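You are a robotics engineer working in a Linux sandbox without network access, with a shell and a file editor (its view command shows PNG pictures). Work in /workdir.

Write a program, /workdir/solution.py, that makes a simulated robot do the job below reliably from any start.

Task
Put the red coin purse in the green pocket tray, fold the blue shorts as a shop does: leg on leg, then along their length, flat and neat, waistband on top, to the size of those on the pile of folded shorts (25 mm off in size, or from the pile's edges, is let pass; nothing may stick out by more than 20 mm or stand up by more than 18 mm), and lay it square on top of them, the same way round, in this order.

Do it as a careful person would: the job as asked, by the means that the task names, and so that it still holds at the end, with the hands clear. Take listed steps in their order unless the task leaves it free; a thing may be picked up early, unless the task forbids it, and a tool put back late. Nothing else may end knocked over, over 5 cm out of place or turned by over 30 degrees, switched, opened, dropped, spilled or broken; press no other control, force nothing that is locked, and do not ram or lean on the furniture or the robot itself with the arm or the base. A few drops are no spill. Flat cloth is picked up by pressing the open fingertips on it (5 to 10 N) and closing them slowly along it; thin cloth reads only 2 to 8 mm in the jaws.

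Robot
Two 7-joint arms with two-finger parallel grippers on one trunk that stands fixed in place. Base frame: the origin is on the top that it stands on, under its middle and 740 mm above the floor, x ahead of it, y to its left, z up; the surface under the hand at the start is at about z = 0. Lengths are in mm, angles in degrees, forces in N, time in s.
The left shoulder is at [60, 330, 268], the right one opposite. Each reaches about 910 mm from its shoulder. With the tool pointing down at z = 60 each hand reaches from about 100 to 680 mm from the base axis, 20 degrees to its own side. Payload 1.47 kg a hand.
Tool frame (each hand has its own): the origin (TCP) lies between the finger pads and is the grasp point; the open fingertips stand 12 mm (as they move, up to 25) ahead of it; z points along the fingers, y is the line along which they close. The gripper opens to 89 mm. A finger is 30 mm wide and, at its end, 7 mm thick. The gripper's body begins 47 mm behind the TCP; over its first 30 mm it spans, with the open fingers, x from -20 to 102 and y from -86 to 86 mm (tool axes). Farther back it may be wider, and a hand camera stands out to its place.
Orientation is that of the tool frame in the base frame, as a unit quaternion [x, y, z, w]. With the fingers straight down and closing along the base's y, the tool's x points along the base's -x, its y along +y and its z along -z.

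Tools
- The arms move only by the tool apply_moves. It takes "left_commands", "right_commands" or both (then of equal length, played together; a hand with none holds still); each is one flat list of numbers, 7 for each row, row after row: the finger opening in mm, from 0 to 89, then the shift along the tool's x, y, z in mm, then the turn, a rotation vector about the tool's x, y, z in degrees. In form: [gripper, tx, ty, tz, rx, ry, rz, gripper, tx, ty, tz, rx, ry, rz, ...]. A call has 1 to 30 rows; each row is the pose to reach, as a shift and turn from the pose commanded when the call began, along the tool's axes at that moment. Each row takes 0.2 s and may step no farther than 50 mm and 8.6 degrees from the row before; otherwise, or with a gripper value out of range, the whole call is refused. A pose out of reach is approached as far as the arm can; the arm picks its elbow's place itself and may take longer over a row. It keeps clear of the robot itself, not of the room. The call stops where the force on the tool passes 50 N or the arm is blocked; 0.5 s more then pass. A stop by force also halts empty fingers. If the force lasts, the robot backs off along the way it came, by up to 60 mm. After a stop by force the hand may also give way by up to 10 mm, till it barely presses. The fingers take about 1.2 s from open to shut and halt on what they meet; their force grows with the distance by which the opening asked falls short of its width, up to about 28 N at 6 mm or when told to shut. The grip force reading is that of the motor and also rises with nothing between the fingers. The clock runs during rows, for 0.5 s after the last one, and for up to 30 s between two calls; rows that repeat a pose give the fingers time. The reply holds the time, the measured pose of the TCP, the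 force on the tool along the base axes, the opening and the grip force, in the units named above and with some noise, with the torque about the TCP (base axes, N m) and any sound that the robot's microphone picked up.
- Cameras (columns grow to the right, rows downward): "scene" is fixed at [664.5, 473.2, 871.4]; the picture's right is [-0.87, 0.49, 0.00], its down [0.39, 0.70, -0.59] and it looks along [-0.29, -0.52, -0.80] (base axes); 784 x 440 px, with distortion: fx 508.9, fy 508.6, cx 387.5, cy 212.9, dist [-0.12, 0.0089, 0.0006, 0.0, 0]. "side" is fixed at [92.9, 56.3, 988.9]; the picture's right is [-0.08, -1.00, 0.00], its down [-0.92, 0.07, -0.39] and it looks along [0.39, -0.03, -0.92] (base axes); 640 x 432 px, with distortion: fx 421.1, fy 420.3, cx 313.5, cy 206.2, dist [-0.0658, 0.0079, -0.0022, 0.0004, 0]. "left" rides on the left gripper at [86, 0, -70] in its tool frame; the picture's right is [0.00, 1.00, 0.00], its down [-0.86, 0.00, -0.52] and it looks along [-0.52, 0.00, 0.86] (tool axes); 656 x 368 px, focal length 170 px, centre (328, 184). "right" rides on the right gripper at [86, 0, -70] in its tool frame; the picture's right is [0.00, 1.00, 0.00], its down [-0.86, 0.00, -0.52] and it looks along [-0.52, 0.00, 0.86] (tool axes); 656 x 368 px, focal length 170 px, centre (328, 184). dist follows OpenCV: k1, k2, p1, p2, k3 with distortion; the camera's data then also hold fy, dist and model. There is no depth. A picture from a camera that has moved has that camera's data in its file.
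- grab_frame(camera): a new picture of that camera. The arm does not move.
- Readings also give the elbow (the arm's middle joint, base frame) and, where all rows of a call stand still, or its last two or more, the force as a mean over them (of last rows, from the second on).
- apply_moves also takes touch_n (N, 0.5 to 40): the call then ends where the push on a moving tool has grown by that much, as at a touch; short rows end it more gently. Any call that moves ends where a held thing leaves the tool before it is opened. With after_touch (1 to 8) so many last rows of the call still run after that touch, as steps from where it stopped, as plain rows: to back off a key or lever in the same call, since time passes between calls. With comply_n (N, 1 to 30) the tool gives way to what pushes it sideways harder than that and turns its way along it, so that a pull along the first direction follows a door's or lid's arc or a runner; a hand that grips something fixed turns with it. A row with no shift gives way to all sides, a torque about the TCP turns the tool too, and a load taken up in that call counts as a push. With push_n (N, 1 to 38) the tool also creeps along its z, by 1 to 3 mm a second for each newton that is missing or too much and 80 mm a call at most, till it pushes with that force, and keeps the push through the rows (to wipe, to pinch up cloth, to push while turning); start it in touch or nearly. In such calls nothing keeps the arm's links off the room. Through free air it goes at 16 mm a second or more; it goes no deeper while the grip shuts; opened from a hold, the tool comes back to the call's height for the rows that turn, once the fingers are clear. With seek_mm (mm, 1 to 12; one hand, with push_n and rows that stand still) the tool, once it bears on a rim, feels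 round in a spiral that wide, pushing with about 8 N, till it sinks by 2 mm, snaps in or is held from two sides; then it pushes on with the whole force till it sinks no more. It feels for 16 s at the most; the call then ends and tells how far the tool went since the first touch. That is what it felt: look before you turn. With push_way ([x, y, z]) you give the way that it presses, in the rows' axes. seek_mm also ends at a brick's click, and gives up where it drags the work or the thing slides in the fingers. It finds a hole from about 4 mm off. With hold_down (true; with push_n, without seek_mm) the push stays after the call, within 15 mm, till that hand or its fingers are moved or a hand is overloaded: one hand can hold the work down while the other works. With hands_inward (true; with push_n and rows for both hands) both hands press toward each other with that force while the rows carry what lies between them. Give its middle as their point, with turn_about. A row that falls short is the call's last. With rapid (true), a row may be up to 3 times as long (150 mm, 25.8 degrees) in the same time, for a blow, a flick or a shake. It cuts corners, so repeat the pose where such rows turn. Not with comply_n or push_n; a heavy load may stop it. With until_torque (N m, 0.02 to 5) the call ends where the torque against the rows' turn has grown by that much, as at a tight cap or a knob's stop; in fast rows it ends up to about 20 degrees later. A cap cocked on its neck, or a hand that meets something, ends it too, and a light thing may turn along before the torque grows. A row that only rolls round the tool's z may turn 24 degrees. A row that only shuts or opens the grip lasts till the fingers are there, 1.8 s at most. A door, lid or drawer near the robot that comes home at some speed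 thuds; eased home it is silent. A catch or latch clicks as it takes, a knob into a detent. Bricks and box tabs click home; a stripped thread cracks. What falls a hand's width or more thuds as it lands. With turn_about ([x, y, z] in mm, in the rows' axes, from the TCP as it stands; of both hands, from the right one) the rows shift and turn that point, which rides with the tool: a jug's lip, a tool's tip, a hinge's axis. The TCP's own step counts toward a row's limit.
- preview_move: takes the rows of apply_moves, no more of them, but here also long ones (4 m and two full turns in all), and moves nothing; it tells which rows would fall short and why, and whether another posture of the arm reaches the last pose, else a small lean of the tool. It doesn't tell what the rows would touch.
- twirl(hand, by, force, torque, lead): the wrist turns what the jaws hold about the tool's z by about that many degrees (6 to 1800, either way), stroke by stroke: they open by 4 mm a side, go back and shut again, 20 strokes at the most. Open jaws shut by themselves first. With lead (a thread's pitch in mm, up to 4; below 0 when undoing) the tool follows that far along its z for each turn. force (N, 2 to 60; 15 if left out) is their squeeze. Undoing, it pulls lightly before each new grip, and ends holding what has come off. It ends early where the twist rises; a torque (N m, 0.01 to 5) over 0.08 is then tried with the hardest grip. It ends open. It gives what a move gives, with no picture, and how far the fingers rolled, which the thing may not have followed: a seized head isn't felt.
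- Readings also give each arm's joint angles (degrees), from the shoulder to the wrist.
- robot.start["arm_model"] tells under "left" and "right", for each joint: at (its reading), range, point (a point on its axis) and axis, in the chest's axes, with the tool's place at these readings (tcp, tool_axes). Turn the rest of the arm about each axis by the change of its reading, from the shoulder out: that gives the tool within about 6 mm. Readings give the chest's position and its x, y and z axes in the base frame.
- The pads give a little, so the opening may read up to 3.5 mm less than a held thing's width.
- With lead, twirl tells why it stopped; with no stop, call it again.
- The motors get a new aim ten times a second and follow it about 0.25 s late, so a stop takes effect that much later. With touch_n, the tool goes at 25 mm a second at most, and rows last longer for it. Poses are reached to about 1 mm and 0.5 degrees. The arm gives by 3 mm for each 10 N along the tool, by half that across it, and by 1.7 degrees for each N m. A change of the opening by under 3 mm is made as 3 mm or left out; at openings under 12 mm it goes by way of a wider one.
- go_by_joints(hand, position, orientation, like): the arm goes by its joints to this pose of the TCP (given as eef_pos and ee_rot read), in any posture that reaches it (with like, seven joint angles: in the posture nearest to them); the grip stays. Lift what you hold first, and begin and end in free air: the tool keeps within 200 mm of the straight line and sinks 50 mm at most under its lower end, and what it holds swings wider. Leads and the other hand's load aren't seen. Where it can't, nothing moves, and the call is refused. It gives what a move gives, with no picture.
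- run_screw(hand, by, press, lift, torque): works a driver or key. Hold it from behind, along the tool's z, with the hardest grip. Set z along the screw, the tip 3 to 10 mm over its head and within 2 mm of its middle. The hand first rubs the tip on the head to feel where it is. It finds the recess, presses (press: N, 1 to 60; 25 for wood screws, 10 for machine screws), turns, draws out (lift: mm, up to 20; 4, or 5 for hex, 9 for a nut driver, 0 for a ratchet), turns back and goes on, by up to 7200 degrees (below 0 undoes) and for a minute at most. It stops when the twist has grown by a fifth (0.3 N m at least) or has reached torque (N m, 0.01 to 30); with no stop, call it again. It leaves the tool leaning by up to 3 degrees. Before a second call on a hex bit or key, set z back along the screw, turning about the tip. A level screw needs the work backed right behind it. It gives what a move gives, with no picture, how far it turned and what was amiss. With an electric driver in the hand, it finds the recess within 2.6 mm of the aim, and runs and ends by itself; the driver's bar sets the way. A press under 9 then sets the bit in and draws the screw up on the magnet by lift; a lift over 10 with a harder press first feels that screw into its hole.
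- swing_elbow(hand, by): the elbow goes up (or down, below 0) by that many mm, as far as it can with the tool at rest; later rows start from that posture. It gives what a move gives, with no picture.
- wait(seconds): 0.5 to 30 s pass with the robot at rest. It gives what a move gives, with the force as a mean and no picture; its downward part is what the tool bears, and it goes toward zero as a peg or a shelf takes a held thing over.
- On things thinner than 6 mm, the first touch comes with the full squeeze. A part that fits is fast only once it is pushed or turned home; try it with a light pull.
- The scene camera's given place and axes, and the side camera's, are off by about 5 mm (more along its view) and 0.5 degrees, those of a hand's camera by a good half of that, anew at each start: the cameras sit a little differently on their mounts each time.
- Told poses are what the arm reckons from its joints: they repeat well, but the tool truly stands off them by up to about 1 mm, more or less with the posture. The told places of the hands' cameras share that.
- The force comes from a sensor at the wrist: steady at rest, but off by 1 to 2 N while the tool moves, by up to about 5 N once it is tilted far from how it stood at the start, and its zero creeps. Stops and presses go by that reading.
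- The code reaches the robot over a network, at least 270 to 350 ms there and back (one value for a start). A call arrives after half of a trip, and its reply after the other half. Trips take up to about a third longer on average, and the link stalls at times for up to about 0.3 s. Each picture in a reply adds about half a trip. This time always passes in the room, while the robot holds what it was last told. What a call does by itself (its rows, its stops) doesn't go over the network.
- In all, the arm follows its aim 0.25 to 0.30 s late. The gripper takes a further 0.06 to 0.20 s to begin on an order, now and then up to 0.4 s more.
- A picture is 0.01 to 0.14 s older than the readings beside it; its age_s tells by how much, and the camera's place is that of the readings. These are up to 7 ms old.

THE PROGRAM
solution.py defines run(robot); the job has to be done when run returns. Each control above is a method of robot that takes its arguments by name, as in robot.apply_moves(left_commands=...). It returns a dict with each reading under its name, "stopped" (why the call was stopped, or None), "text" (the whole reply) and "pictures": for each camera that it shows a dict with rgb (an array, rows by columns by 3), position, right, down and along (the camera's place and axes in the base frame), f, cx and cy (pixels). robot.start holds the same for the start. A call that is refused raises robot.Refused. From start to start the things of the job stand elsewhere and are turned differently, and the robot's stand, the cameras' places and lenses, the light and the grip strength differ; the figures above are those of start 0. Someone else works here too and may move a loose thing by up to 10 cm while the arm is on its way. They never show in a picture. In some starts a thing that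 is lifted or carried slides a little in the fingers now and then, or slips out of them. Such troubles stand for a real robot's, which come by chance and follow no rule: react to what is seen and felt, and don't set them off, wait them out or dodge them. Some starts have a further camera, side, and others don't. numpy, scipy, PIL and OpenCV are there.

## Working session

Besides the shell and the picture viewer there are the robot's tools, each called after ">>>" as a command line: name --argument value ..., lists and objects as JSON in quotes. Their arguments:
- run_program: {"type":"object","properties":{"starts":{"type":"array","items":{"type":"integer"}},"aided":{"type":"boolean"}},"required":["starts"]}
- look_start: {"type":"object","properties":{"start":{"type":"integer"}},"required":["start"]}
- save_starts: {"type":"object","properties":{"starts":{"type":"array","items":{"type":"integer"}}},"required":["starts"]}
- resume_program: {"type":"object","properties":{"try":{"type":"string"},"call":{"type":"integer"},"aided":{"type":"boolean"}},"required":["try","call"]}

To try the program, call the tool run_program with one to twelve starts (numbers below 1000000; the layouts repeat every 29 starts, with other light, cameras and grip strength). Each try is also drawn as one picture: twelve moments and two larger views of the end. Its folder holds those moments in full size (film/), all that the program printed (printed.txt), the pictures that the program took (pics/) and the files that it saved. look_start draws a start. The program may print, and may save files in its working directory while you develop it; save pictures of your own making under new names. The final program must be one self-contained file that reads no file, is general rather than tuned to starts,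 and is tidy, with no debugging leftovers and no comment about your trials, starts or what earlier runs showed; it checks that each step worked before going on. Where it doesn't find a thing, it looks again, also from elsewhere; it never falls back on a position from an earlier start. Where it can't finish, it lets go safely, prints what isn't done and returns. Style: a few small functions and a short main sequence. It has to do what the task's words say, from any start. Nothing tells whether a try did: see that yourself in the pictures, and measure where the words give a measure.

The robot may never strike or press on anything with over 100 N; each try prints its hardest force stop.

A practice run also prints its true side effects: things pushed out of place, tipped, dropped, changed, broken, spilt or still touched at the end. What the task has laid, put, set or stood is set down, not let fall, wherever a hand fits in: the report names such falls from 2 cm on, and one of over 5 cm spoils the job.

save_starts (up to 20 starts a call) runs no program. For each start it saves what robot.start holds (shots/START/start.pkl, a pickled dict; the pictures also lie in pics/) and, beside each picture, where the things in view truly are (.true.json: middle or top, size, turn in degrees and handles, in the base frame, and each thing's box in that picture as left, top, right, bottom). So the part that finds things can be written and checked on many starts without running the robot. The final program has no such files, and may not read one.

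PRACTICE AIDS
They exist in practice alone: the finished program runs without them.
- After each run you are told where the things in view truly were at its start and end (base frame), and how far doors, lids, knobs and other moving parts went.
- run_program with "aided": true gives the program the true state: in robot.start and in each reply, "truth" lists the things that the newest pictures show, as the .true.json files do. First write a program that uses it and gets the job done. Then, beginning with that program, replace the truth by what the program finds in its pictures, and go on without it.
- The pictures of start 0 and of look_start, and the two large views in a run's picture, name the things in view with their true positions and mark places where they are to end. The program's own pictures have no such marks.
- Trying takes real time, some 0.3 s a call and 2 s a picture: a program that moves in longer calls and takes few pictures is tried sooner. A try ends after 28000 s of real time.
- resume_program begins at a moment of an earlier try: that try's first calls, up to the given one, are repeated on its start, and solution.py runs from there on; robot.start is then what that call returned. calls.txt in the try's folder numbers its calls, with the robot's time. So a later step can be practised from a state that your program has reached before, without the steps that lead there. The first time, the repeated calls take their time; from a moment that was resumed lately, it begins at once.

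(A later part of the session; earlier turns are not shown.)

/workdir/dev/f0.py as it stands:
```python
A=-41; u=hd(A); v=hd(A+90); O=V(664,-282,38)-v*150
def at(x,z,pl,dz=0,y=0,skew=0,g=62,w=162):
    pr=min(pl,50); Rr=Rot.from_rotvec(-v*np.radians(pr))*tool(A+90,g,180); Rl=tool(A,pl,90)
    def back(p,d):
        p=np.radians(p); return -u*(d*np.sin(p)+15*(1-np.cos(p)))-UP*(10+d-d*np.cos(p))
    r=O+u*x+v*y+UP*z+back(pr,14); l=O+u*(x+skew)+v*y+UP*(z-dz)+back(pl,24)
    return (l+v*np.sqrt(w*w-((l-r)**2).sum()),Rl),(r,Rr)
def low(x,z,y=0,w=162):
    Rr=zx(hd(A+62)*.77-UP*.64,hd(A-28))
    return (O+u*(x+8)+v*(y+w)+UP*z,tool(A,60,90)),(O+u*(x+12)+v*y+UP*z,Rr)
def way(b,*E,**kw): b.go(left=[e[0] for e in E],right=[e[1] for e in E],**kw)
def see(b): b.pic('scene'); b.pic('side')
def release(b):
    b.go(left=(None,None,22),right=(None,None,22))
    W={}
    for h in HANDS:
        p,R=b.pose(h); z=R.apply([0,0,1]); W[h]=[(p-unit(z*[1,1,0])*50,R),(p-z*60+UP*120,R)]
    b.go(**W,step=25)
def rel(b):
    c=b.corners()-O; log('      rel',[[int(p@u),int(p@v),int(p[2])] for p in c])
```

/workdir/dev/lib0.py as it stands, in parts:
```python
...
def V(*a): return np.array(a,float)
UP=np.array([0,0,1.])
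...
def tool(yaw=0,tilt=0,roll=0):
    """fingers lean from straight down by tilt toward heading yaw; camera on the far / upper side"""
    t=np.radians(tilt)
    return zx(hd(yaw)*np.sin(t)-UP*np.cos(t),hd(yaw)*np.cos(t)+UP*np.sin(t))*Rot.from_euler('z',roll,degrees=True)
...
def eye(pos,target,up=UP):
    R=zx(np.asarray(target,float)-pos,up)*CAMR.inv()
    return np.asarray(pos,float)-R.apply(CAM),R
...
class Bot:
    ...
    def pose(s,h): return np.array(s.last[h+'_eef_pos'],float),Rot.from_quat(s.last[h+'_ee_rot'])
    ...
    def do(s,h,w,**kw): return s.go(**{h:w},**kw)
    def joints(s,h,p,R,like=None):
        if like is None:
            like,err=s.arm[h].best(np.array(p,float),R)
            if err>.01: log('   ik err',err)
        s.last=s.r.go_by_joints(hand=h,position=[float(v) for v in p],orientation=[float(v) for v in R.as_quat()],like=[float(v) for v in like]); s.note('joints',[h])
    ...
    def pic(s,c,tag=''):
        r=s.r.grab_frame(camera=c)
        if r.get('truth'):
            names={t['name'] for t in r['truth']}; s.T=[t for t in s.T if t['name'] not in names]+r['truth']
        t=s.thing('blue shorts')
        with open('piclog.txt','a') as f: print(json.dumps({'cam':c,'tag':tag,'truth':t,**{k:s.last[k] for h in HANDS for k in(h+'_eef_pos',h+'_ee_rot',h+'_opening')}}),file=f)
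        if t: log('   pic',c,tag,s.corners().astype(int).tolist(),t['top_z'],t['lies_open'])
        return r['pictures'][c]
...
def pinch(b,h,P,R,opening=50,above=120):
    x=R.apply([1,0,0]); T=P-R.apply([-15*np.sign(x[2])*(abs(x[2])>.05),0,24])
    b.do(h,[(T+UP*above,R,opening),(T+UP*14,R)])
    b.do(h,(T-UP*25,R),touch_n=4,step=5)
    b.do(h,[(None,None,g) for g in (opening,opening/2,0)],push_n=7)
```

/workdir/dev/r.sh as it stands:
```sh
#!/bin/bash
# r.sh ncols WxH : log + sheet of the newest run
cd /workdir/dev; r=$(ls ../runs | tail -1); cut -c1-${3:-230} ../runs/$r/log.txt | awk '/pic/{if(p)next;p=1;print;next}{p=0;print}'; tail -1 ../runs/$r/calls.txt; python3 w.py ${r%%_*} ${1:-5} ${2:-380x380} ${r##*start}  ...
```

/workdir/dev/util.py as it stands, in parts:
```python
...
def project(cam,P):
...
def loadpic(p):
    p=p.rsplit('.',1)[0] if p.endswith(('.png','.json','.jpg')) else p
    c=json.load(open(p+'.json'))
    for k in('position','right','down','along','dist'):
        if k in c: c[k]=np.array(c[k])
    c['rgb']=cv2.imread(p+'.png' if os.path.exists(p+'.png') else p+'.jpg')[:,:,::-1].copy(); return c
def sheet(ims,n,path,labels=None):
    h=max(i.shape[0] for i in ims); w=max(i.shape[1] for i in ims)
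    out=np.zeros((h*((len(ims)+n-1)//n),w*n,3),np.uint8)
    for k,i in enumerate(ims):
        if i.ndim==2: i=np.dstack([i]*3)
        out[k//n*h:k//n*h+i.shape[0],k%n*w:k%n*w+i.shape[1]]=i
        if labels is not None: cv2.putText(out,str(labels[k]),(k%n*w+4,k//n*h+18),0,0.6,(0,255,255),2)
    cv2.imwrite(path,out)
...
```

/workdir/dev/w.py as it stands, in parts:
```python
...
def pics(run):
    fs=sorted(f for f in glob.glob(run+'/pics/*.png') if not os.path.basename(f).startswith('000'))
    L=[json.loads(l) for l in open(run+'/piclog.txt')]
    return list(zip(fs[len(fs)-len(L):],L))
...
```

View /workdir/dev/a.png

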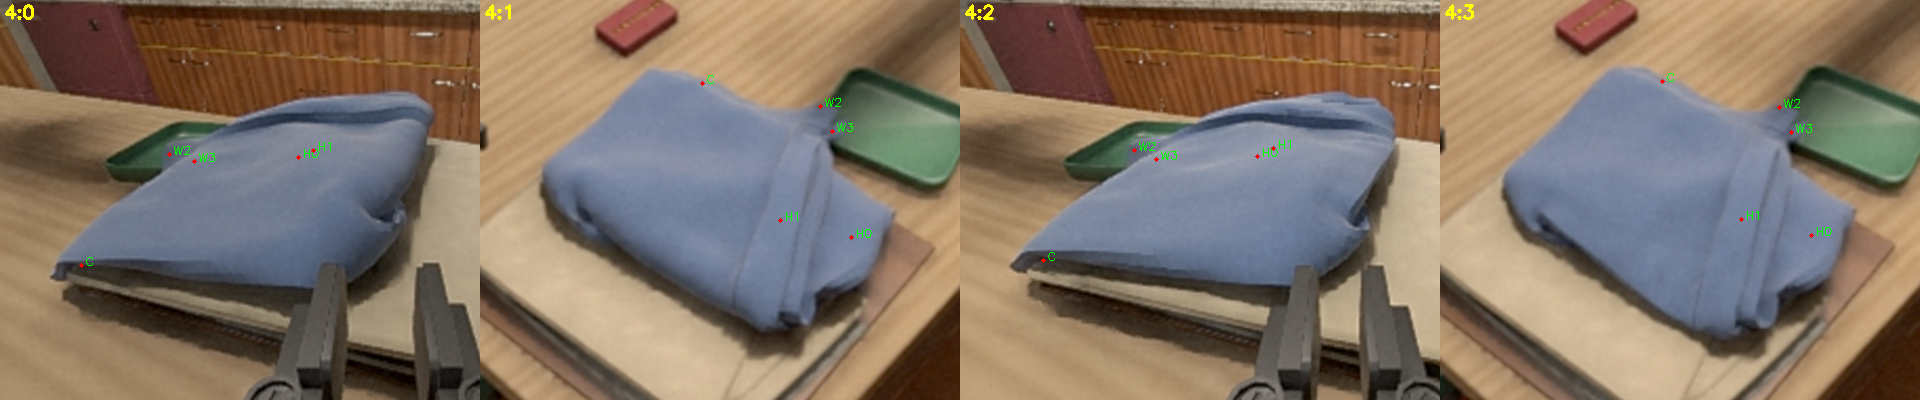

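```bash
cd /workdir/dev; cat > e18.py <<'E'
def run(robot):
    b=Bot(robot)
    way(b,at(-130,545,45,55,150),calm=6)
    way(b,at(-130,515,45,55,150),at(-30,410,70,40,70),at(75,300,90,25,20),step=25,calm=3); see(b); rel(b)
    way(b,at(-60,165,75),low(-185,45),step=25); see(b); rel(b)
    way(b,at(-60,300,60),at(-330,520,0,10,100),at(-330,500,-25,0,100),calm=4); see(b); rel(b)
    way(b,at(-330,540,-10,55,100),calm=6); see(b); rel(b)
    way(b,at(-130,545,45,55,150),calm=6); see(b); rel(b)
    way(b,at(-130,515,45,55,150),at(-30,410,70,40,70),at(75,300,90,25,20),step=25,calm=3)
    way(b,at(-60,165,75),low(-185,45),step=25); see(b); rel(b)
E
cat lib0.py f0.py e18.py > ../solution.py
```

```text
(no output)
```

>>> resume_program --try "runs/015_start4" --call 74 --aided true

```text
start 4: the program ran to its end; ended at 177 s after 20 calls; force stops 0; side effects: din shorts is still touched; picture: runs/020_start4/film.png
truly, at the start (base frame, mm): red coin purse middle [362.0, -324.0, 10.0], turned 133.0 degrees; din dish top [521.0, -79.0, 4.0], turned 148.0 degrees; blue shorts middle [415.0, -639.0, 34.0], its own corners (two of the hem, then the upper outer ends) [[443.0, -676.0, 1.0], [520.0, -571.0, 1.0], [440.0, -505.0, 5.0], [324.0, -600.0, 2.0]], the middle of its top edge [448.0, -568.0, 1.0], 18% lying open; green pocket tray middle [521.0, -79.0, 11.0], turned 148.0 degrees; folded beige shorts middle [664.0, -282.0, 30.0], turned 49.0 degrees; folded grey shorts middle [685.0, -285.0, 14.0], turned 47.0 degrees; linen board middle [669.0, -280.0, 3.0], turned 48.0 degrees
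truly, at the end (base frame, mm): red coin purse middle [362.0, -324.0, 10.0], turned 133.0 degrees; din dish top [521.0, -78.0, 4.0], turned 148.0 degrees; blue shorts middle [622.0, -253.0, 57.0], its own corners (two of the hem, then the upper outer ends) [[670.0, -83.0, 8.0], [680.0, -130.0, 11.0], [524.0, -155.0, 92.0], [538.0, -139.0, 88.0]], the middle of its top edge [442.0, -262.0, 74.0], 30% lying open; green pocket tray middle [521.0, -78.0, 11.0], turned 148.0 degrees; folded beige shorts middle [664.0, -282.0, 30.0], turned 49.0 degrees; linen board middle [669.0, -280.0, 3.0], turned 48.0 degrees; folded grey shorts middle [685.0, -285.0, 14.0], turned 47.0 degrees; beige picnic tray middle [605.0, -390.0, -198.0], turned 135.0 degrees; upper tier middle [581.0, -476.0, -178.0], turned 135.0 degrees; lower tier middle [691.0, -366.0, -178.0], turned 135.0 degrees
```

```bash
cd /workdir/dev; ./r.sh 4 400x380 330 | grep -E "pic|rel|off" | cut -c1-160
```

```text
   pic scene  [[656, -79, 8], [677, -135, 9], [689, -281, 282], [706, -267, 278], [635, -403, 328]] 329.0 0.23
      rel [[-139, 297, -30], [-86, 269, -29], [18, 167, 244], [21, 188, 240], [57, 39, 290]]
   pic scene  [[657, -77, 8], [677, -136, 9], [523, -155, 92], [537, -139, 88], [442, -262, 75]] 98.0 0.29
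      rel [[-139, 300, -30], [-86, 269, -29], [-190, 154, 54], [-189, 174, 50], [-180, 19, 36]]
   off 48.1 ['left hand out of reach, approached as far as the arm can: row 15 (row 15: the arm is stretched; short by 27.0 mm and 6.0 degrees)', 'stops so far:
   pic scene  [[574, 16, 40], [610, -31, 42], [508, -27, 515], [519, -9, 514], [408, -114, 531]] 532.0 0.09
      rel [[-350, 334, 8], [-289, 306, -1], [-285, 240, 477], [-288, 260, 476], [-302, 109, 492]]
   off 41.4 ['left hand out of reach, approached as far as the arm can: row 2 (row 2: the arm is stretched; short by 5.0 mm and 3.0 degrees)', 'stops so far: 1'
   pic scene  [[555, 31, 38], [577, -21, 37], [506, -25, 514], [517, -8, 513], [407, -110, 538]] 539.0 0.08
      rel [[-324, 315, 1], [-264, 292, -3], [-287, 240, 476], [-291, 261, 475], [-306, 111, 500]]
   pic scene  [[659, -67, 53], [689, -113, 58], [637, -66, 523], [650, -49, 520], [567, -171, 573]] 575.0 0.09
      rel [[-144, 309, 15], [-90, 293, 20], [-162, 295, 485], [-163, 316, 482], [-146, 170, 535]]
   pic scene  [[670, -83, 8], [680, -130, 11], [524, -155, 92], [538, -139, 88], [442, -262, 74]] 96.0 0.3
      rel [[-126, 304, -30], [-87, 275, -27], [-188, 153, 54], [-188, 175, 50], [-180, 19, 36]]
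```

View /workdir/dev/a.png

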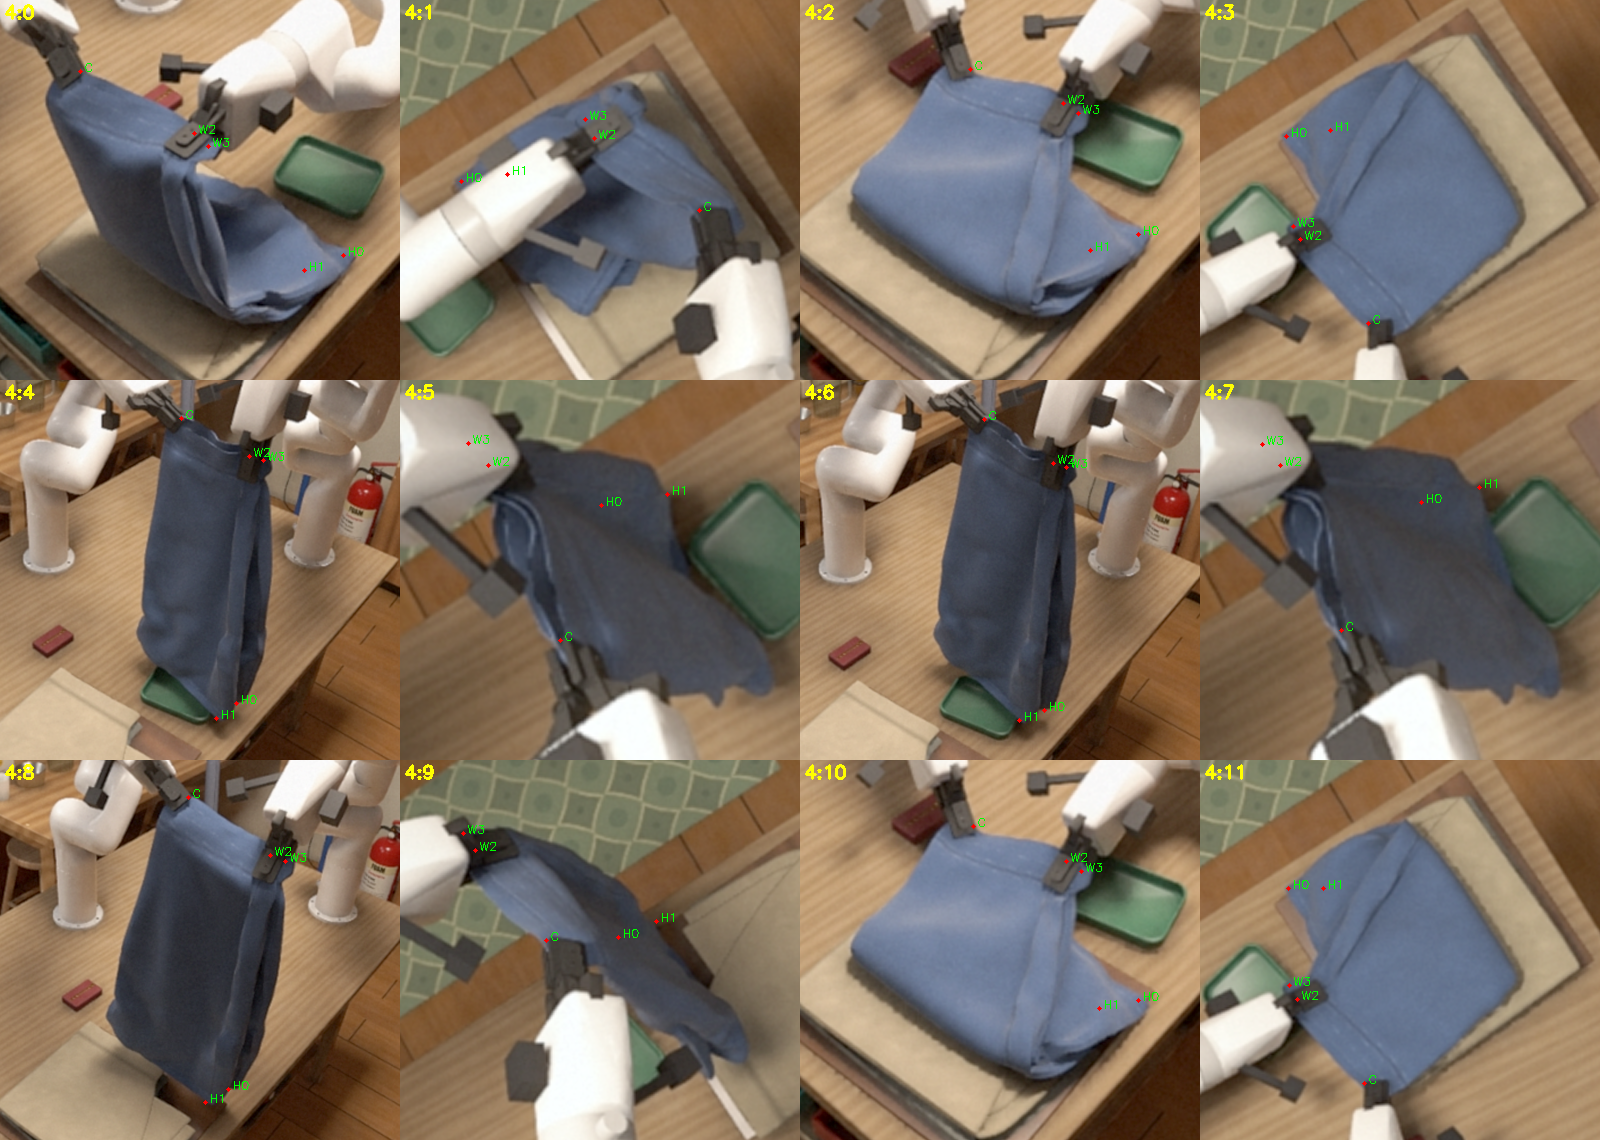

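```bash
cd /workdir/dev; cat > e19.py <<'E'
def run(robot):
    b=Bot(robot)
    b.joints('left',V(250,480,300),tool(30,30))
    def look():
        b.do('right',[(b.pose('right')[0]*[1,1,0]+UP*90,None),(V(165,70,60),tool(-140+360,0),10)]); b.pic('right'); b.pic('scene')
    b.joints('right',V(200,50,120),tool(160,0)); look()
    for x,y in((215,175),(270,200),(330,228)):
        b.do('right',[(V(x+20,y-90,80),tool(110,0),10),(V(x+20,y-90,30),None),(V(x-10,y+40,30),None),(V(x-10,y+40,80),None)],step=25); b.pic('scene')
    look()
E
cat lib0.py f0.py e19.py > ../solution.py
```

```text
(no output)
```

>>> resume_program --try "runs/011_start4" --call 33 --aided true

```text
start 4: the program ran to its end; ended at 96 s after 14 calls; force stops 0; side effects: none; picture: runs/021_start4/film.png
truly, at the start (base frame, mm): red coin purse middle [362.0, -324.0, 10.0], turned 133.0 degrees; din dish top [521.0, -79.0, 4.0], turned 148.0 degrees; blue shorts middle [415.0, -639.0, 34.0], its own corners (two of the hem, then the upper outer ends) [[443.0, -676.0, 1.0], [520.0, -571.0, 1.0], [440.0, -505.0, 5.0], [324.0, -600.0, 2.0]], the middle of its top edge [448.0, -568.0, 1.0], 18% lying open; green pocket tray middle [521.0, -79.0, 11.0], turned 148.0 degrees; folded beige shorts middle [664.0, -282.0, 30.0], turned 49.0 degrees; folded grey shorts middle [685.0, -285.0, 14.0], turned 47.0 degrees; linen board middle [669.0, -280.0, 3.0], turned 48.0 degrees
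truly, at the end (base frame, mm): red coin purse middle [362.0, -324.0, 10.0], turned 133.0 degrees; din dish top [521.0, -78.0, 4.0], turned 148.0 degrees; blue shorts middle [345.0, 180.0, -36.0], its own corners (two of the hem, then the upper outer ends) [[519.0, -88.0, 15.0], [364.0, 279.0, -330.0], [145.0, 371.0, 18.0], [176.0, 34.0, 15.0]], the middle of its top edge [163.0, 186.0, 2.0], 57% lying open; green pocket tray middle [521.0, -78.0, 11.0], turned 148.0 degrees
```

```bash
cd /workdir/dev; ./r.sh 4 400x380 330 | grep -E "pic|rel|off|stop" | cut -c1-200; cat > z.py <<'E'
# z.py run ncols size x,y,z radius idx : zoom on a point
import sys
from w import *
def zoom(f,P,r,n):
    c=loadpic(f); d=P-c['position']; d/=np.linalg.norm(d); a=np.cross(d,[0.01,0,1]); a/=np.linalg.norm(a); e=np.cross(d,a)
    g=np.linspace(-r,r,n); uv=project(c,P+g[None,:,None]*a+g[:,None,None]*e).astype(np.float32)
    return cv2.remap(np.ascontiguousarray(c['rgb'][:,:,::-1]),uv[...,0],uv[...,1],cv2.INTER_CUBIC)
if __name__=='__main__':
    P=pics(glob.glob(f'/workdir/runs/{sys.argv[1]}*')[0])
    sheet([zoom(P[int(i)][0],np.array(eval(sys.argv[4]),float),float(sys.argv[5]),int(sys.argv[3])) for i in sys.argv[6].split(',')],int(sys.argv[2]),'a.png')
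E
python3 z.py 021 4 440 260,170,10 130 0,1,2,3,4,5,6
```

```text
   pic right  [[563, -160, 22], [497, 186, -203], [193, 152, 32], [222, -171, 15], [198, 10, 2]] 68.0 0.61
   pic scene  [[564, -160, 22], [475, 185, -228], [181, 217, 23], [198, -135, 17], [188, 39, 2]] 69.0 0.63
   pic scene  [[539, -163, 28], [438, 209, -268], [165, 289, 19], [171, -49, 15], [169, 108, 2]] 59.0 0.63
   pic scene  [[519, -88, 15], [367, 281, -330], [145, 371, 18], [176, 34, 15], [163, 186, 2]] 54.0 0.57
   pic right  [[519, -88, 15], [364, 279, -330], [145, 371, 18], [176, 34, 15], [163, 186, 2]] 54.0 0.57
```

View /workdir/dev/a.png

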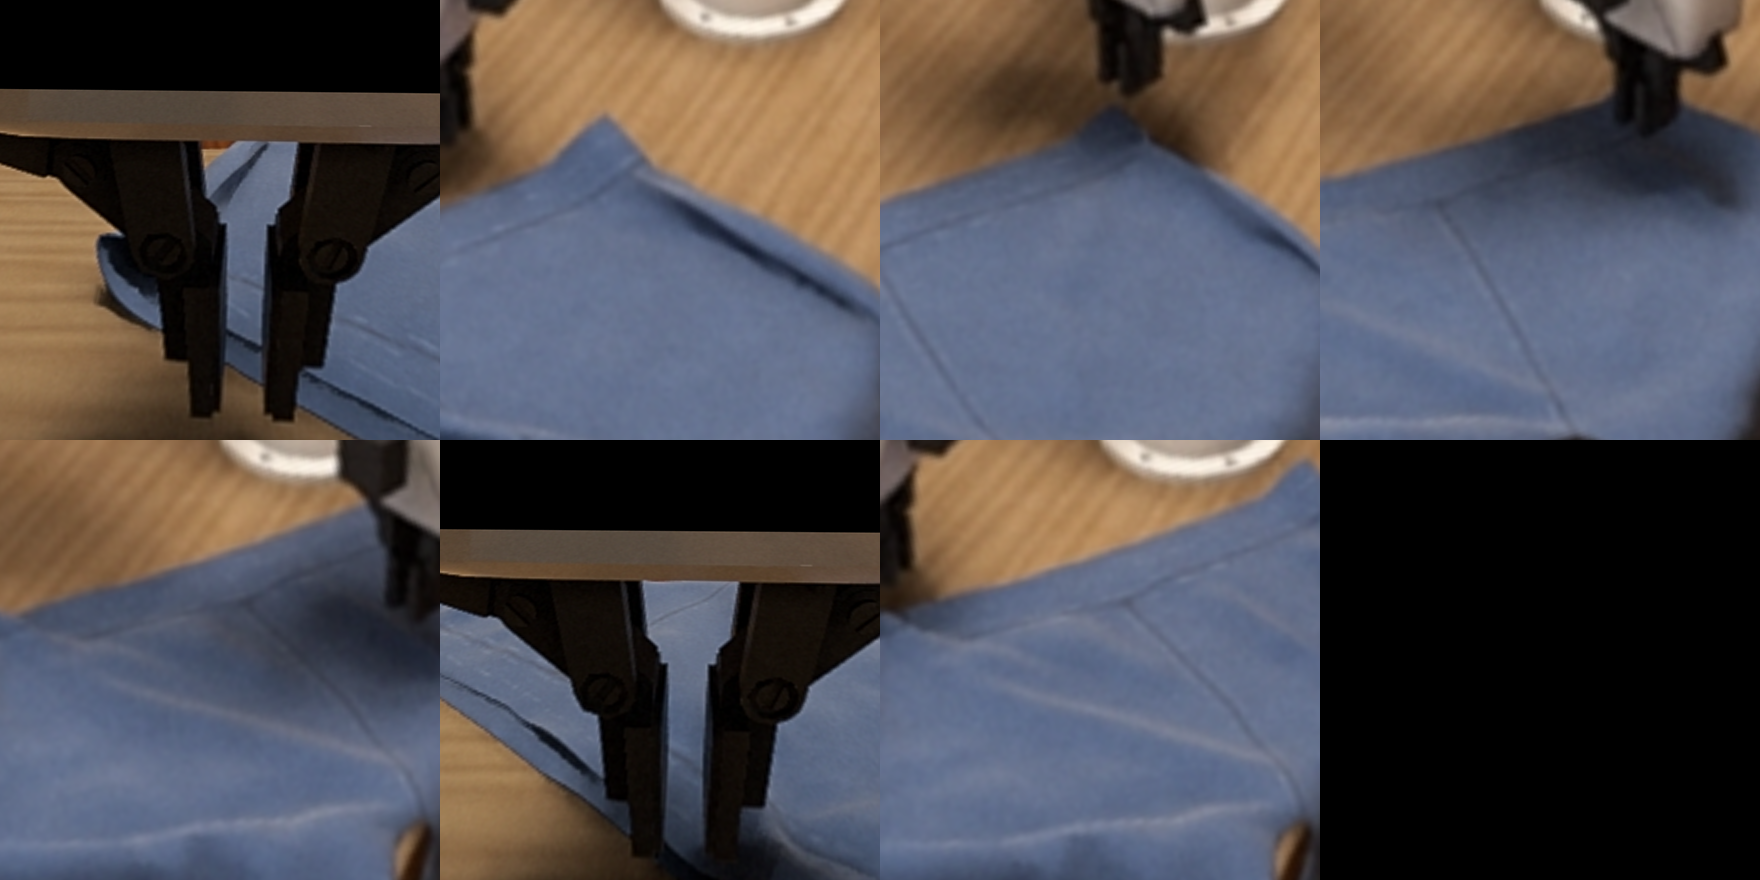

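```bash
cd /workdir/dev; cat > t.py <<'E'
from z import *
P=pics(glob.glob('/workdir/runs/021*')[0]); ims=[zoom(P[6][0],np.array([260,280,0.]),200,440)]
fs=sorted(glob.glob('../runs/006_start4/pics/0[12]*_left.png'))[-4:]
ims+=[zoom(f,np.array([390,-15,450.]),70,440) for f in fs[:3]]
for s in (5,14,23,16):
    P=pics(f'/workdir/runs/009_start{s}')
    for i in (2,4):
        c=np.array(P[i][1]['truth']['own_corners']); ims.append(zoom(P[i][0],c[2]*.7+c[1]*.3,150,440))
sheet([(255*(i/255.)**.6).astype(np.uint8) for i in ims],4,'a.png')
E
python3 t.py
```

```text
(no output)
```

View /workdir/dev/a.png

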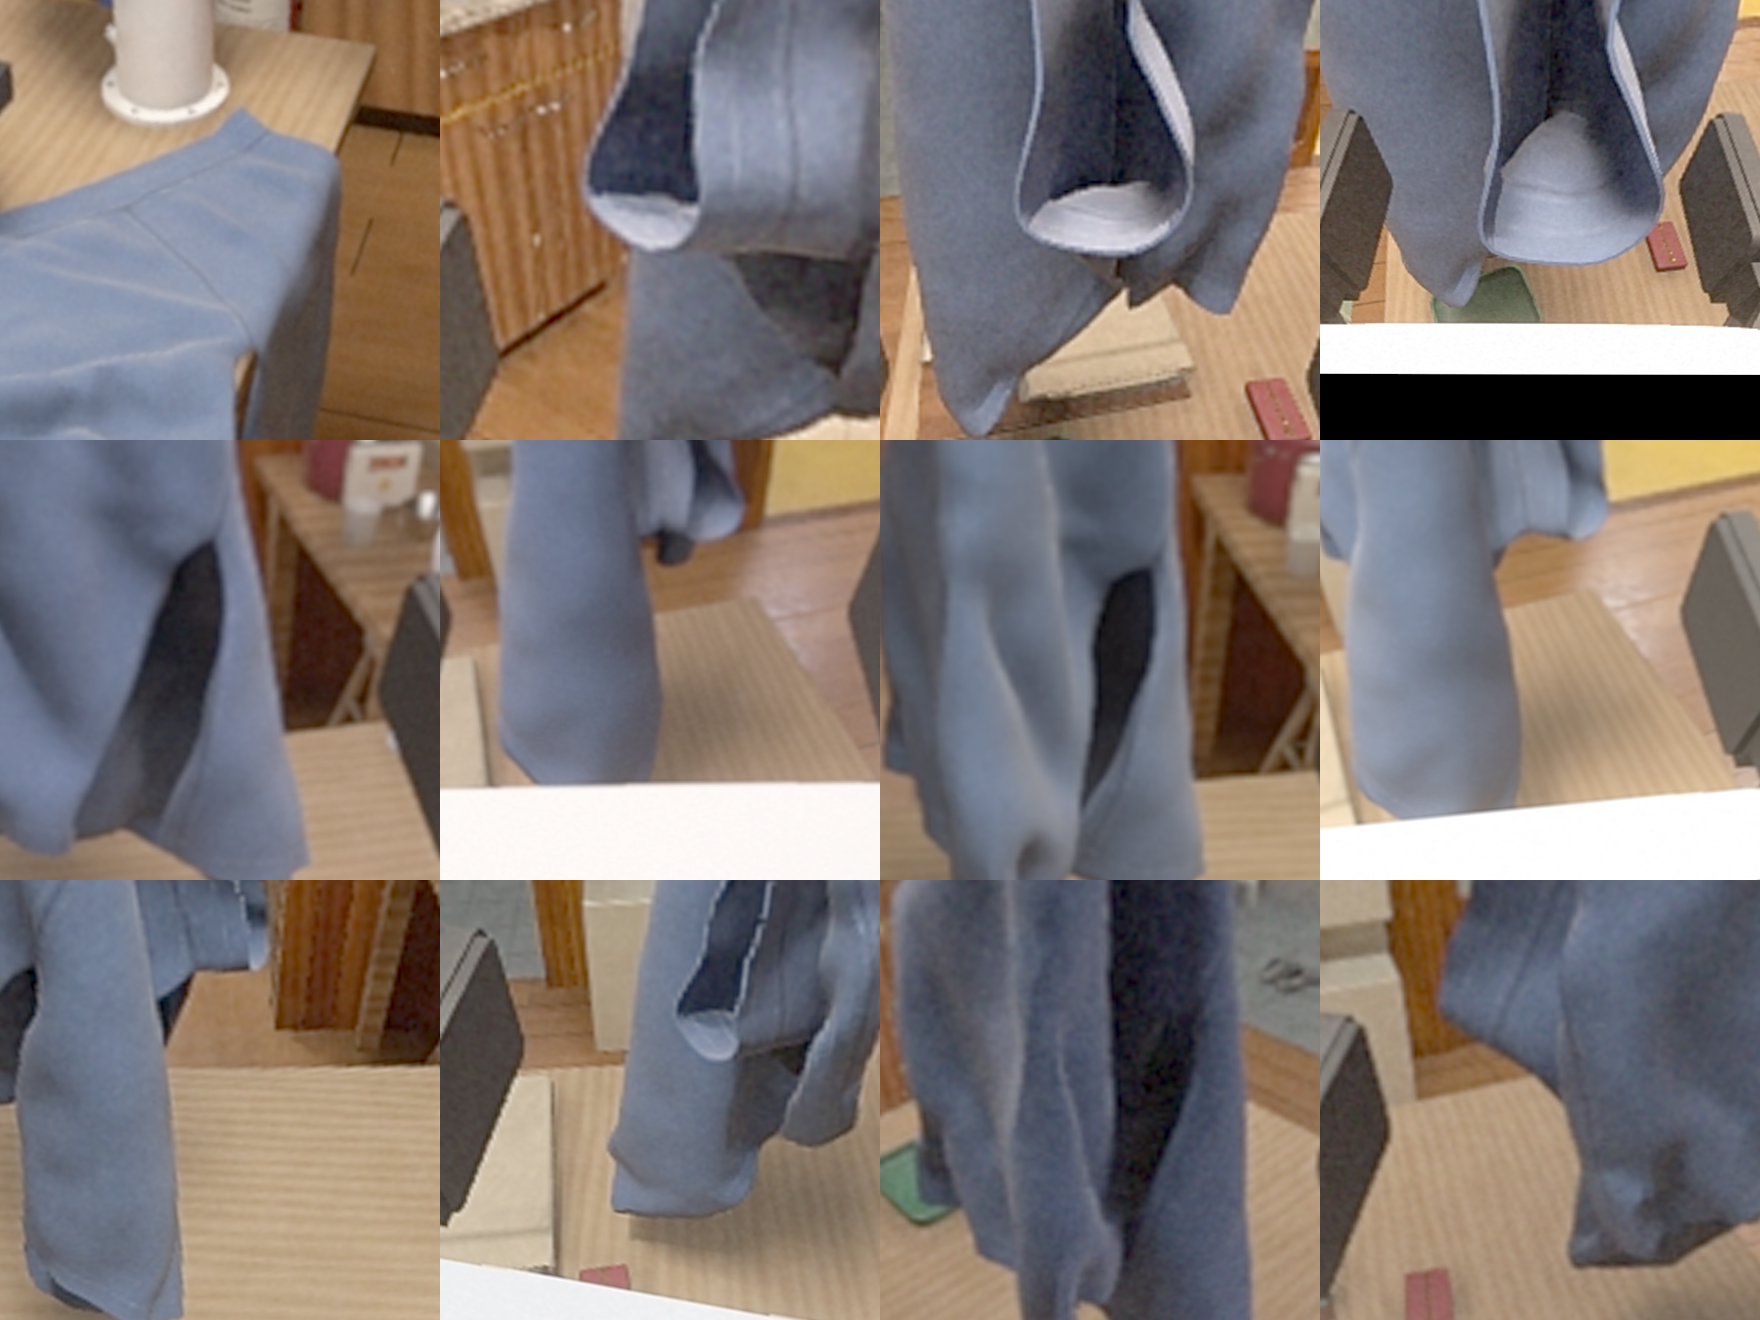

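```bash
cd /workdir/dev; cat > e20.py <<'E'
def run(robot):
    b=Bot(robot)
    way(b,at(-390,500,10,55,150),calm=6)
    way(b,at(-390,477,10,55,150),at(-480,372,0,40,80),at(-570,262,0,25,40),step=25,calm=3); see(b); rel(b)
    way(b,at(-450,130,-10,0,30),at(-345,60,-25,0,30),step=25); see(b); rel(b)
    way(b,at(-500,300,0,0,60),at(-680,470,0,40,130),calm=6)
    way(b,at(-480,240,0,30,60),at(-300,60,-15,0,0),at(-250,55,-15,0,-30),step=25,calm=3); see(b); rel(b)
E
cat lib0.py f0.py e20.py > ../solution.py
```

```text
(no output)
```

>>> resume_program --try "runs/015_start4" --call 74 --aided true

```text
start 4: the program ran to its end; ended at 159 s after 11 calls; force stops 0; side effects: din shorts is still touched; picture: runs/022_start4/film.png
truly, at the start (base frame, mm): red coin purse middle [362.0, -324.0, 10.0], turned 133.0 degrees; din dish top [521.0, -79.0, 4.0], turned 148.0 degrees; blue shorts middle [415.0, -639.0, 34.0], its own corners (two of the hem, then the upper outer ends) [[443.0, -676.0, 1.0], [520.0, -571.0, 1.0], [440.0, -505.0, 5.0], [324.0, -600.0, 2.0]], the middle of its top edge [448.0, -568.0, 1.0], 18% lying open; green pocket tray middle [521.0, -79.0, 11.0], turned 148.0 degrees; folded beige shorts middle [664.0, -282.0, 30.0], turned 49.0 degrees; folded grey shorts middle [685.0, -285.0, 14.0], turned 47.0 degrees; linen board middle [669.0, -280.0, 3.0], turned 48.0 degrees
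truly, at the end (base frame, mm): red coin purse middle [362.0, -324.0, 10.0], turned 133.0 degrees; din dish top [521.0, -78.0, 4.0], turned 148.0 degrees; blue shorts middle [256.0, 131.0, 117.0], its own corners (two of the hem, then the upper outer ends) [[267.0, 320.0, 1.0], [301.0, 225.0, 4.0], [320.0, 121.0, 306.0], [332.0, 140.0, 302.0]], the middle of its top edge [229.0, 26.0, 332.0], 22% lying open; green pocket tray middle [521.0, -78.0, 11.0], turned 148.0 degrees
```

```bash
cd /workdir/dev; ./r.sh 3 500x440 330 | grep -E "pic|rel|off|stop" | cut -c1-160
```

```text
   off 61.9 ["right hand out of reach, approached as far as the arm can: row 14 (row 14: the arm would meet the robot's body; short by 12.0 mm and 0.0 degrees)"
   pic scene  [[456, 137, 8], [487, 77, 7], [295, 113, 314], [307, 132, 310], [213, 11, 342]] 343.0 0.24
      rel [[-431, 329, -30], [-369, 304, -31], [-537, 206, 276], [-540, 228, 272], [-532, 75, 304]]
   off 316.8 ["right hand out of reach, approached as far as the arm can: row 1 (row 1: the arm would meet the robot's body; short by 22.0 mm and 1.0 degrees)",
   pic scene  [[449, 141, 8], [483, 82, 7], [302, 104, 299], [314, 124, 295], [214, 12, 342]] 343.0 0.25
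      rel [[-439, 328, -30], [-375, 305, -31], [-526, 203, 261], [-530, 226, 257], [-532, 76, 304]]
   off 389.6 ["right hand out of reach, approached as far as the arm can: row 11 (row 11: the arm would meet the robot's body; short by 7.0 mm and 0.0 degrees)"
   pic scene  [[267, 320, 1], [301, 225, 4], [320, 121, 305], [332, 140, 302], [229, 26, 332]] 333.0 0.22
      rel [[-694, 343, -37], [-606, 294, -34], [-524, 228, 268], [-527, 250, 264], [-530, 97, 294]]
```

View /workdir/dev/a.png

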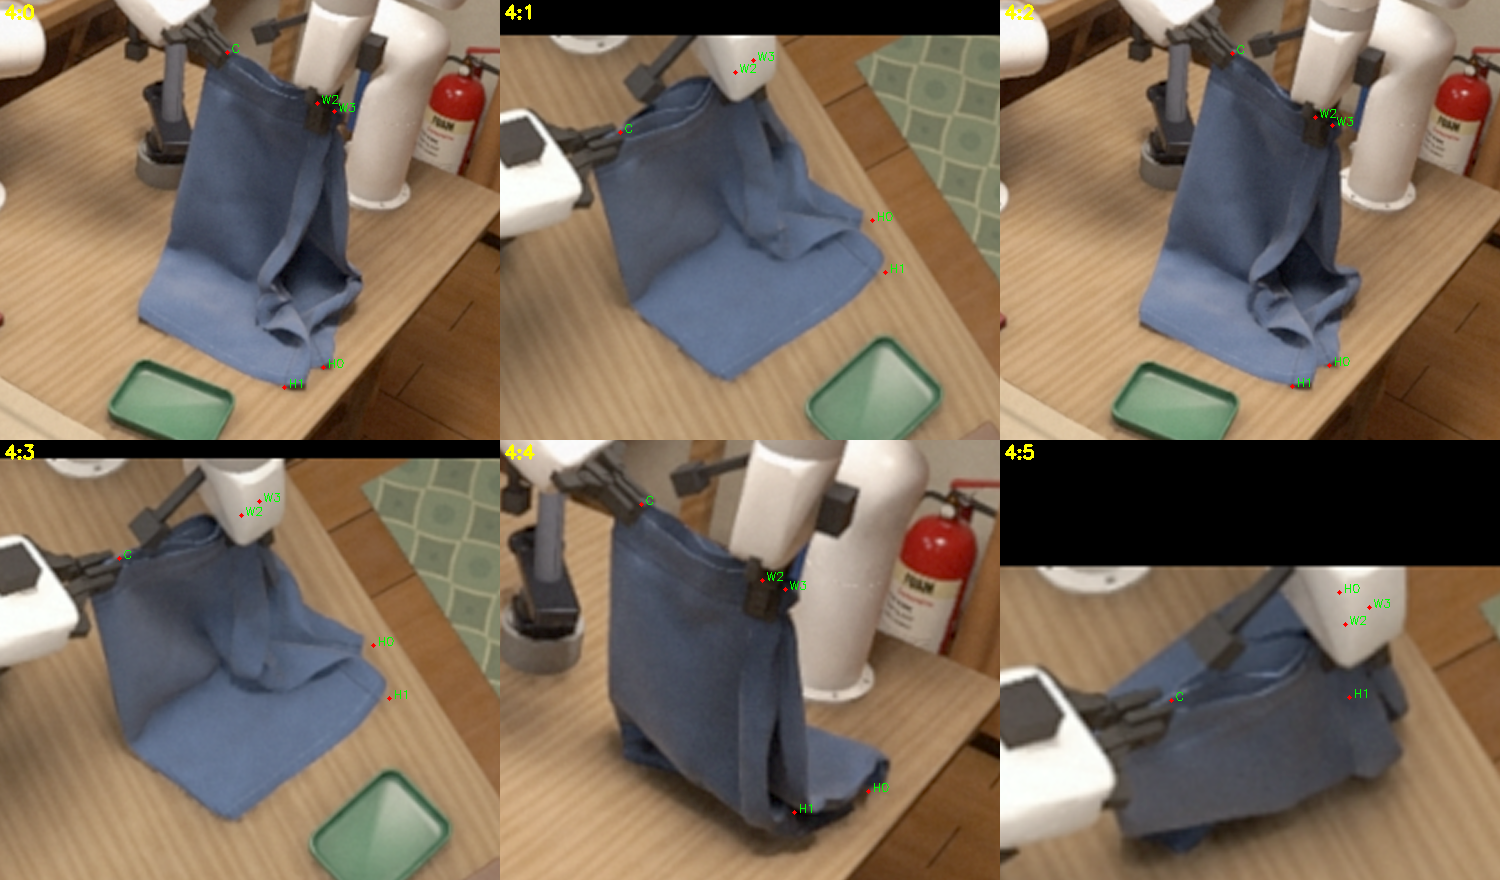

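```bash
cd /workdir/dev; cat > t.py <<'E'
from z import *
R='../runs/006_start4/pics/'
ims=[zoom(R+'028_scene.png',np.array([400,0,330.]),280,600),zoom(R+'031_scene.png',np.array([400,0,330.]),280,600),zoom(R+'025_left.png',np.array([390,-15,460.]),80,600)]
sheet([(255*(i/255.)**.6).astype(np.uint8) for i in ims],3,'a.png')
E
python3 t.py; ls ../runs/006_start4/film | head -20; python3 -c "
import cv2;print(cv2.imread('../runs/006_start4/film.png').shape)"
```

```text
00_0s.png
01_7s.png
02_13s.png
03_13s.png
04_22s.png
05_28s.png
06_34s.png
07_43s.png
08_44s.png
09_44s.png
10_47s.png
11_49s.png
(1000, 1280, 3)
```

View /workdir/dev/a.png

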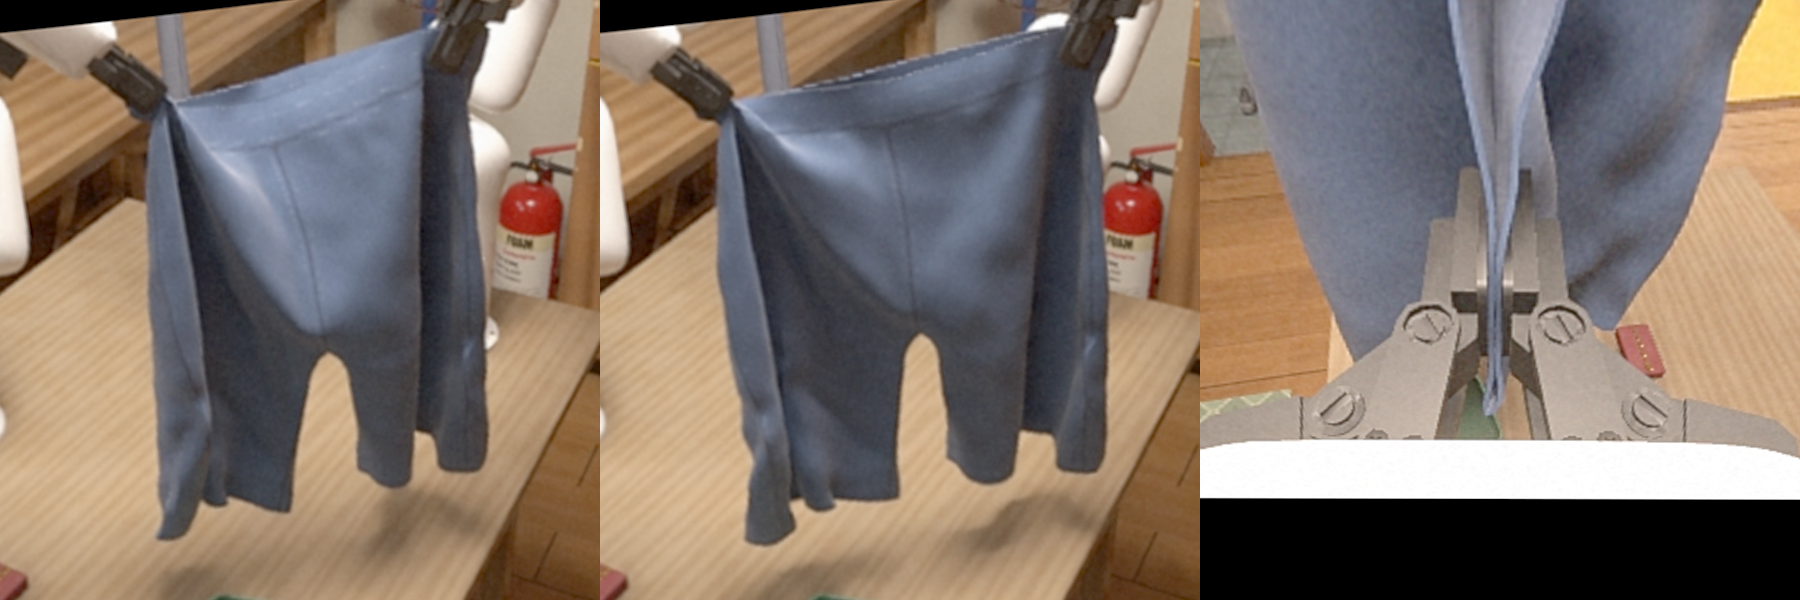

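```bash
cd /workdir/dev; sed -n 75,81p ../runs/020_start4/calls.txt | tr '\n' ';'; cat > e21.py <<'E'
def run(robot):
    b=Bot(robot)
    P=lambda x,y,z:O+u*x+v*y+UP*z
    def look():
        b.do('right',[(b.pose('right')[0]*[1,1,0]+UP*150,None),eye(P(60,-110,170),P(20,110,0))]); b.pic('right'); see(b); rel(b)
    way(b,low(-188,32)); release(b)
    b.joints('right',*eye(P(60,-110,190),P(20,110,0))); look()
    R=tool(A+90,0)
    pinch(b,'right',P(72,130,0),R,60,70)
    p=b.pose('right')[0]
    b.do('right',[(p+UP*8,),(p+UP*8+u*52,),(p+UP*4+u*52,),(None,None,40),(p+UP*60+u*58,)],step=10); look()
    W=[]
    for x,y,a in[(112,y,0) for y in(25,50,125,150,205,230)]+[(112-k*.95,250-k*.3,107) for k in(25,50,125,150,200)]:
        W+=[(P(x,y,75),tool(A+a,0),44),(P(x,y,31),),(None,),(P(x,y,75),)]
    b.do('right',W)
    look()
E
cat lib0.py f0.py e21.py > ../solution.py
```

```text
75 143.9 s apply_moves;76 149.3 s apply_moves;77 149.7 s grab_frame;78 150.2 s grab_frame;79 154.1 s apply_moves;80 154.4 s grab_frame;81 154.9 s grab_frame;
```

>>> resume_program --try "runs/020_start4" --call 80 --aided true

```text
start 4: the program ran to its end; ended at 199 s after 22 calls; force stops 0; side effects: none; picture: runs/023_start4/film.png
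truly, at the start (base frame, mm): red coin purse middle [362.0, -324.0, 10.0], turned 133.0 degrees; din dish top [521.0, -79.0, 4.0], turned 148.0 degrees; blue shorts middle [415.0, -639.0, 34.0], its own corners (two of the hem, then the upper outer ends) [[443.0, -676.0, 1.0], [520.0, -571.0, 1.0], [440.0, -505.0, 5.0], [324.0, -600.0, 2.0]], the middle of its top edge [448.0, -568.0, 1.0], 18% lying open; green pocket tray middle [521.0, -79.0, 11.0], turned 148.0 degrees; folded beige shorts middle [664.0, -282.0, 30.0], turned 49.0 degrees; folded grey shorts middle [685.0, -285.0, 14.0], turned 47.0 degrees; linen board middle [669.0, -280.0, 3.0], turned 48.0 degrees
truly, at the end (base frame, mm): red coin purse middle [362.0, -324.0, 10.0], turned 133.0 degrees; din dish top [521.0, -78.0, 4.0], turned 148.0 degrees; blue shorts middle [650.0, -275.0, 51.0], its own corners (two of the hem, then the upper outer ends) [[687.0, -97.0, 7.0], [689.0, -133.0, 28.0], [559.0, -184.0, 69.0], [566.0, -166.0, 43.0]], the middle of its top edge [472.0, -285.0, 50.0], 30% lying open; folded beige shorts middle [664.0, -282.0, 30.0], turned 49.0 degrees; folded grey shorts middle [685.0, -286.0, 14.0], turned 47.0 degrees; linen board middle [669.0, -280.0, 3.0], turned 48.0 degrees; green pocket tray middle [521.0, -78.0, 11.0], turned 148.0 degrees; lower tier middle [691.0, -366.0, -178.0], turned 135.0 degrees; beige picnic tray middle [605.0, -390.0, -198.0], turned 135.0 degrees; upper tier middle [581.0, -476.0, -178.0], turned 135.0 degrees
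```

```bash
cd /workdir/dev; ./r.sh 3 560x400 330 | cut -c1-200
```

```text
[7s t=155.6]   L(535 -156 71) o=6.8 F=[-2.5, -5.8, -0.9] q(75 53 -36 115 -10 -42 -53) R(433 -279 70) o=5.1 F=[3.5, 3.5, -0.3] q(-55 -14 64 164 147 35 -60)
[17s t=158.0]   L(534 -157 70) o=21.8 F=[-0.5, -0.8, -0.6] q(75 54 -36 115 -10 -42 -53) R(433 -278 70) o=22.4 F=[0.7, -1.2, -0.7] q(-55 -14 64 164 147 35 -60)
[28s t=161.9]   L(499 -119 221) o=21.8 F=[-0.6, -0.7, -0.1] q(88 23 -47 132 -14 -29 -63) R(390 -298 227) o=22.4 F=[0.6, -1.6, -0.9] q(48 -53 -27 162 122 -24 -45)
[30s t=165.4] joints  R(567 -470 132) o=22.4 F=[0.4, -2.3, -1.0] q(-78 45 42 111 55 68 -138)
[31s t=166.7]   R(570 -465 116) o=22.4 F=[0.8, -2.2, -0.9] q(-77 50 41 109 55 69 -140)
   pic right  [[658, -76, 8], [677, -135, 9], [515, -151, 40], [534, -141, 27], [443, -258, 8]] 88.0 0.29
      rel [[-139, 301, -30], [-86, 269, -29], [-198, 151, 2], [-190, 171, -11], [-182, 23, -30]]
[38s t=172.0]   R(705 -346 76) o=59.8 F=[0.5, -0.1, 0.9] q(-8 44 10 80 -8 57 -46)
[45s t=173.9]  stopped in row 4 (right hand): the force on the tool changed by as much as was asked; the  R(706 -345 66) o=59.8 F=[1.1, -0.1, 2.3] q(-8 45 10 80 -8 56 -46)
[56s t=176.8]   R(705 -343 66) o=4.4 F=[-3.1, 2.1, 5.9] q(-8 45 10 79 -8 57 -46)
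[72s t=181.2]   R(748 -383 123) o=40.5 F=[0.4, 0.1, 0.0] q(-9 53 9 55 -8 72 -50)
[73s t=185.3]   R(570 -466 114) o=40.5 F=[0.4, -2.7, -1.3] q(-79 52 44 110 53 67 -140)
   pic right  [[687, -97, 7], [689, -133, 28], [560, -186, 71], [566, -166, 44], [472, -285, 49]] 81.0 0.3
      rel [[-104, 304, -31], [-78, 278, -10], [-141, 154, 33], [-150, 173, 6], [-142, 21, 11]]
[91s t=194.6]   R(748 -356 70) o=43.2 F=[1.1, 0.5, 0.3] q(-0 55 -3 60 3 65 38)
[98s t=196.2]   R(779 -320 113) o=43.2 F=[0.6, 0.5, -0.2] q(1 72 -3 22 3 86 41)
   off 74.9 ['right hand out of reach, approached as far as the arm can: row 4 (row 4: the arm is stretched; short by 8.0 mm and 0.0 degrees)', 'stops so far: 1']
[99s t=197.5]   R(776 -320 125) o=43.2 F=[0.8, 0.3, 0.1] q(1 72 -3 21 3 87 41)
   off 253.3 ['right hand out of reach, approached as far as the arm can: row 1 (row 1: the arm is stretched; short by 25.0 mm and 0.0 degrees)', 'stops so far: 1']
   pic right  [[687, -97, 7], [689, -133, 28], [559, -184, 69], [566, -166, 43], [472, -285, 50]] 82.0 0.3
      rel [[-104, 304, -31], [-78, 278, -10], [-143, 155, 31], [-150, 173, 5], [-142, 21, 12]]
102 199.0 s grab_frame
```

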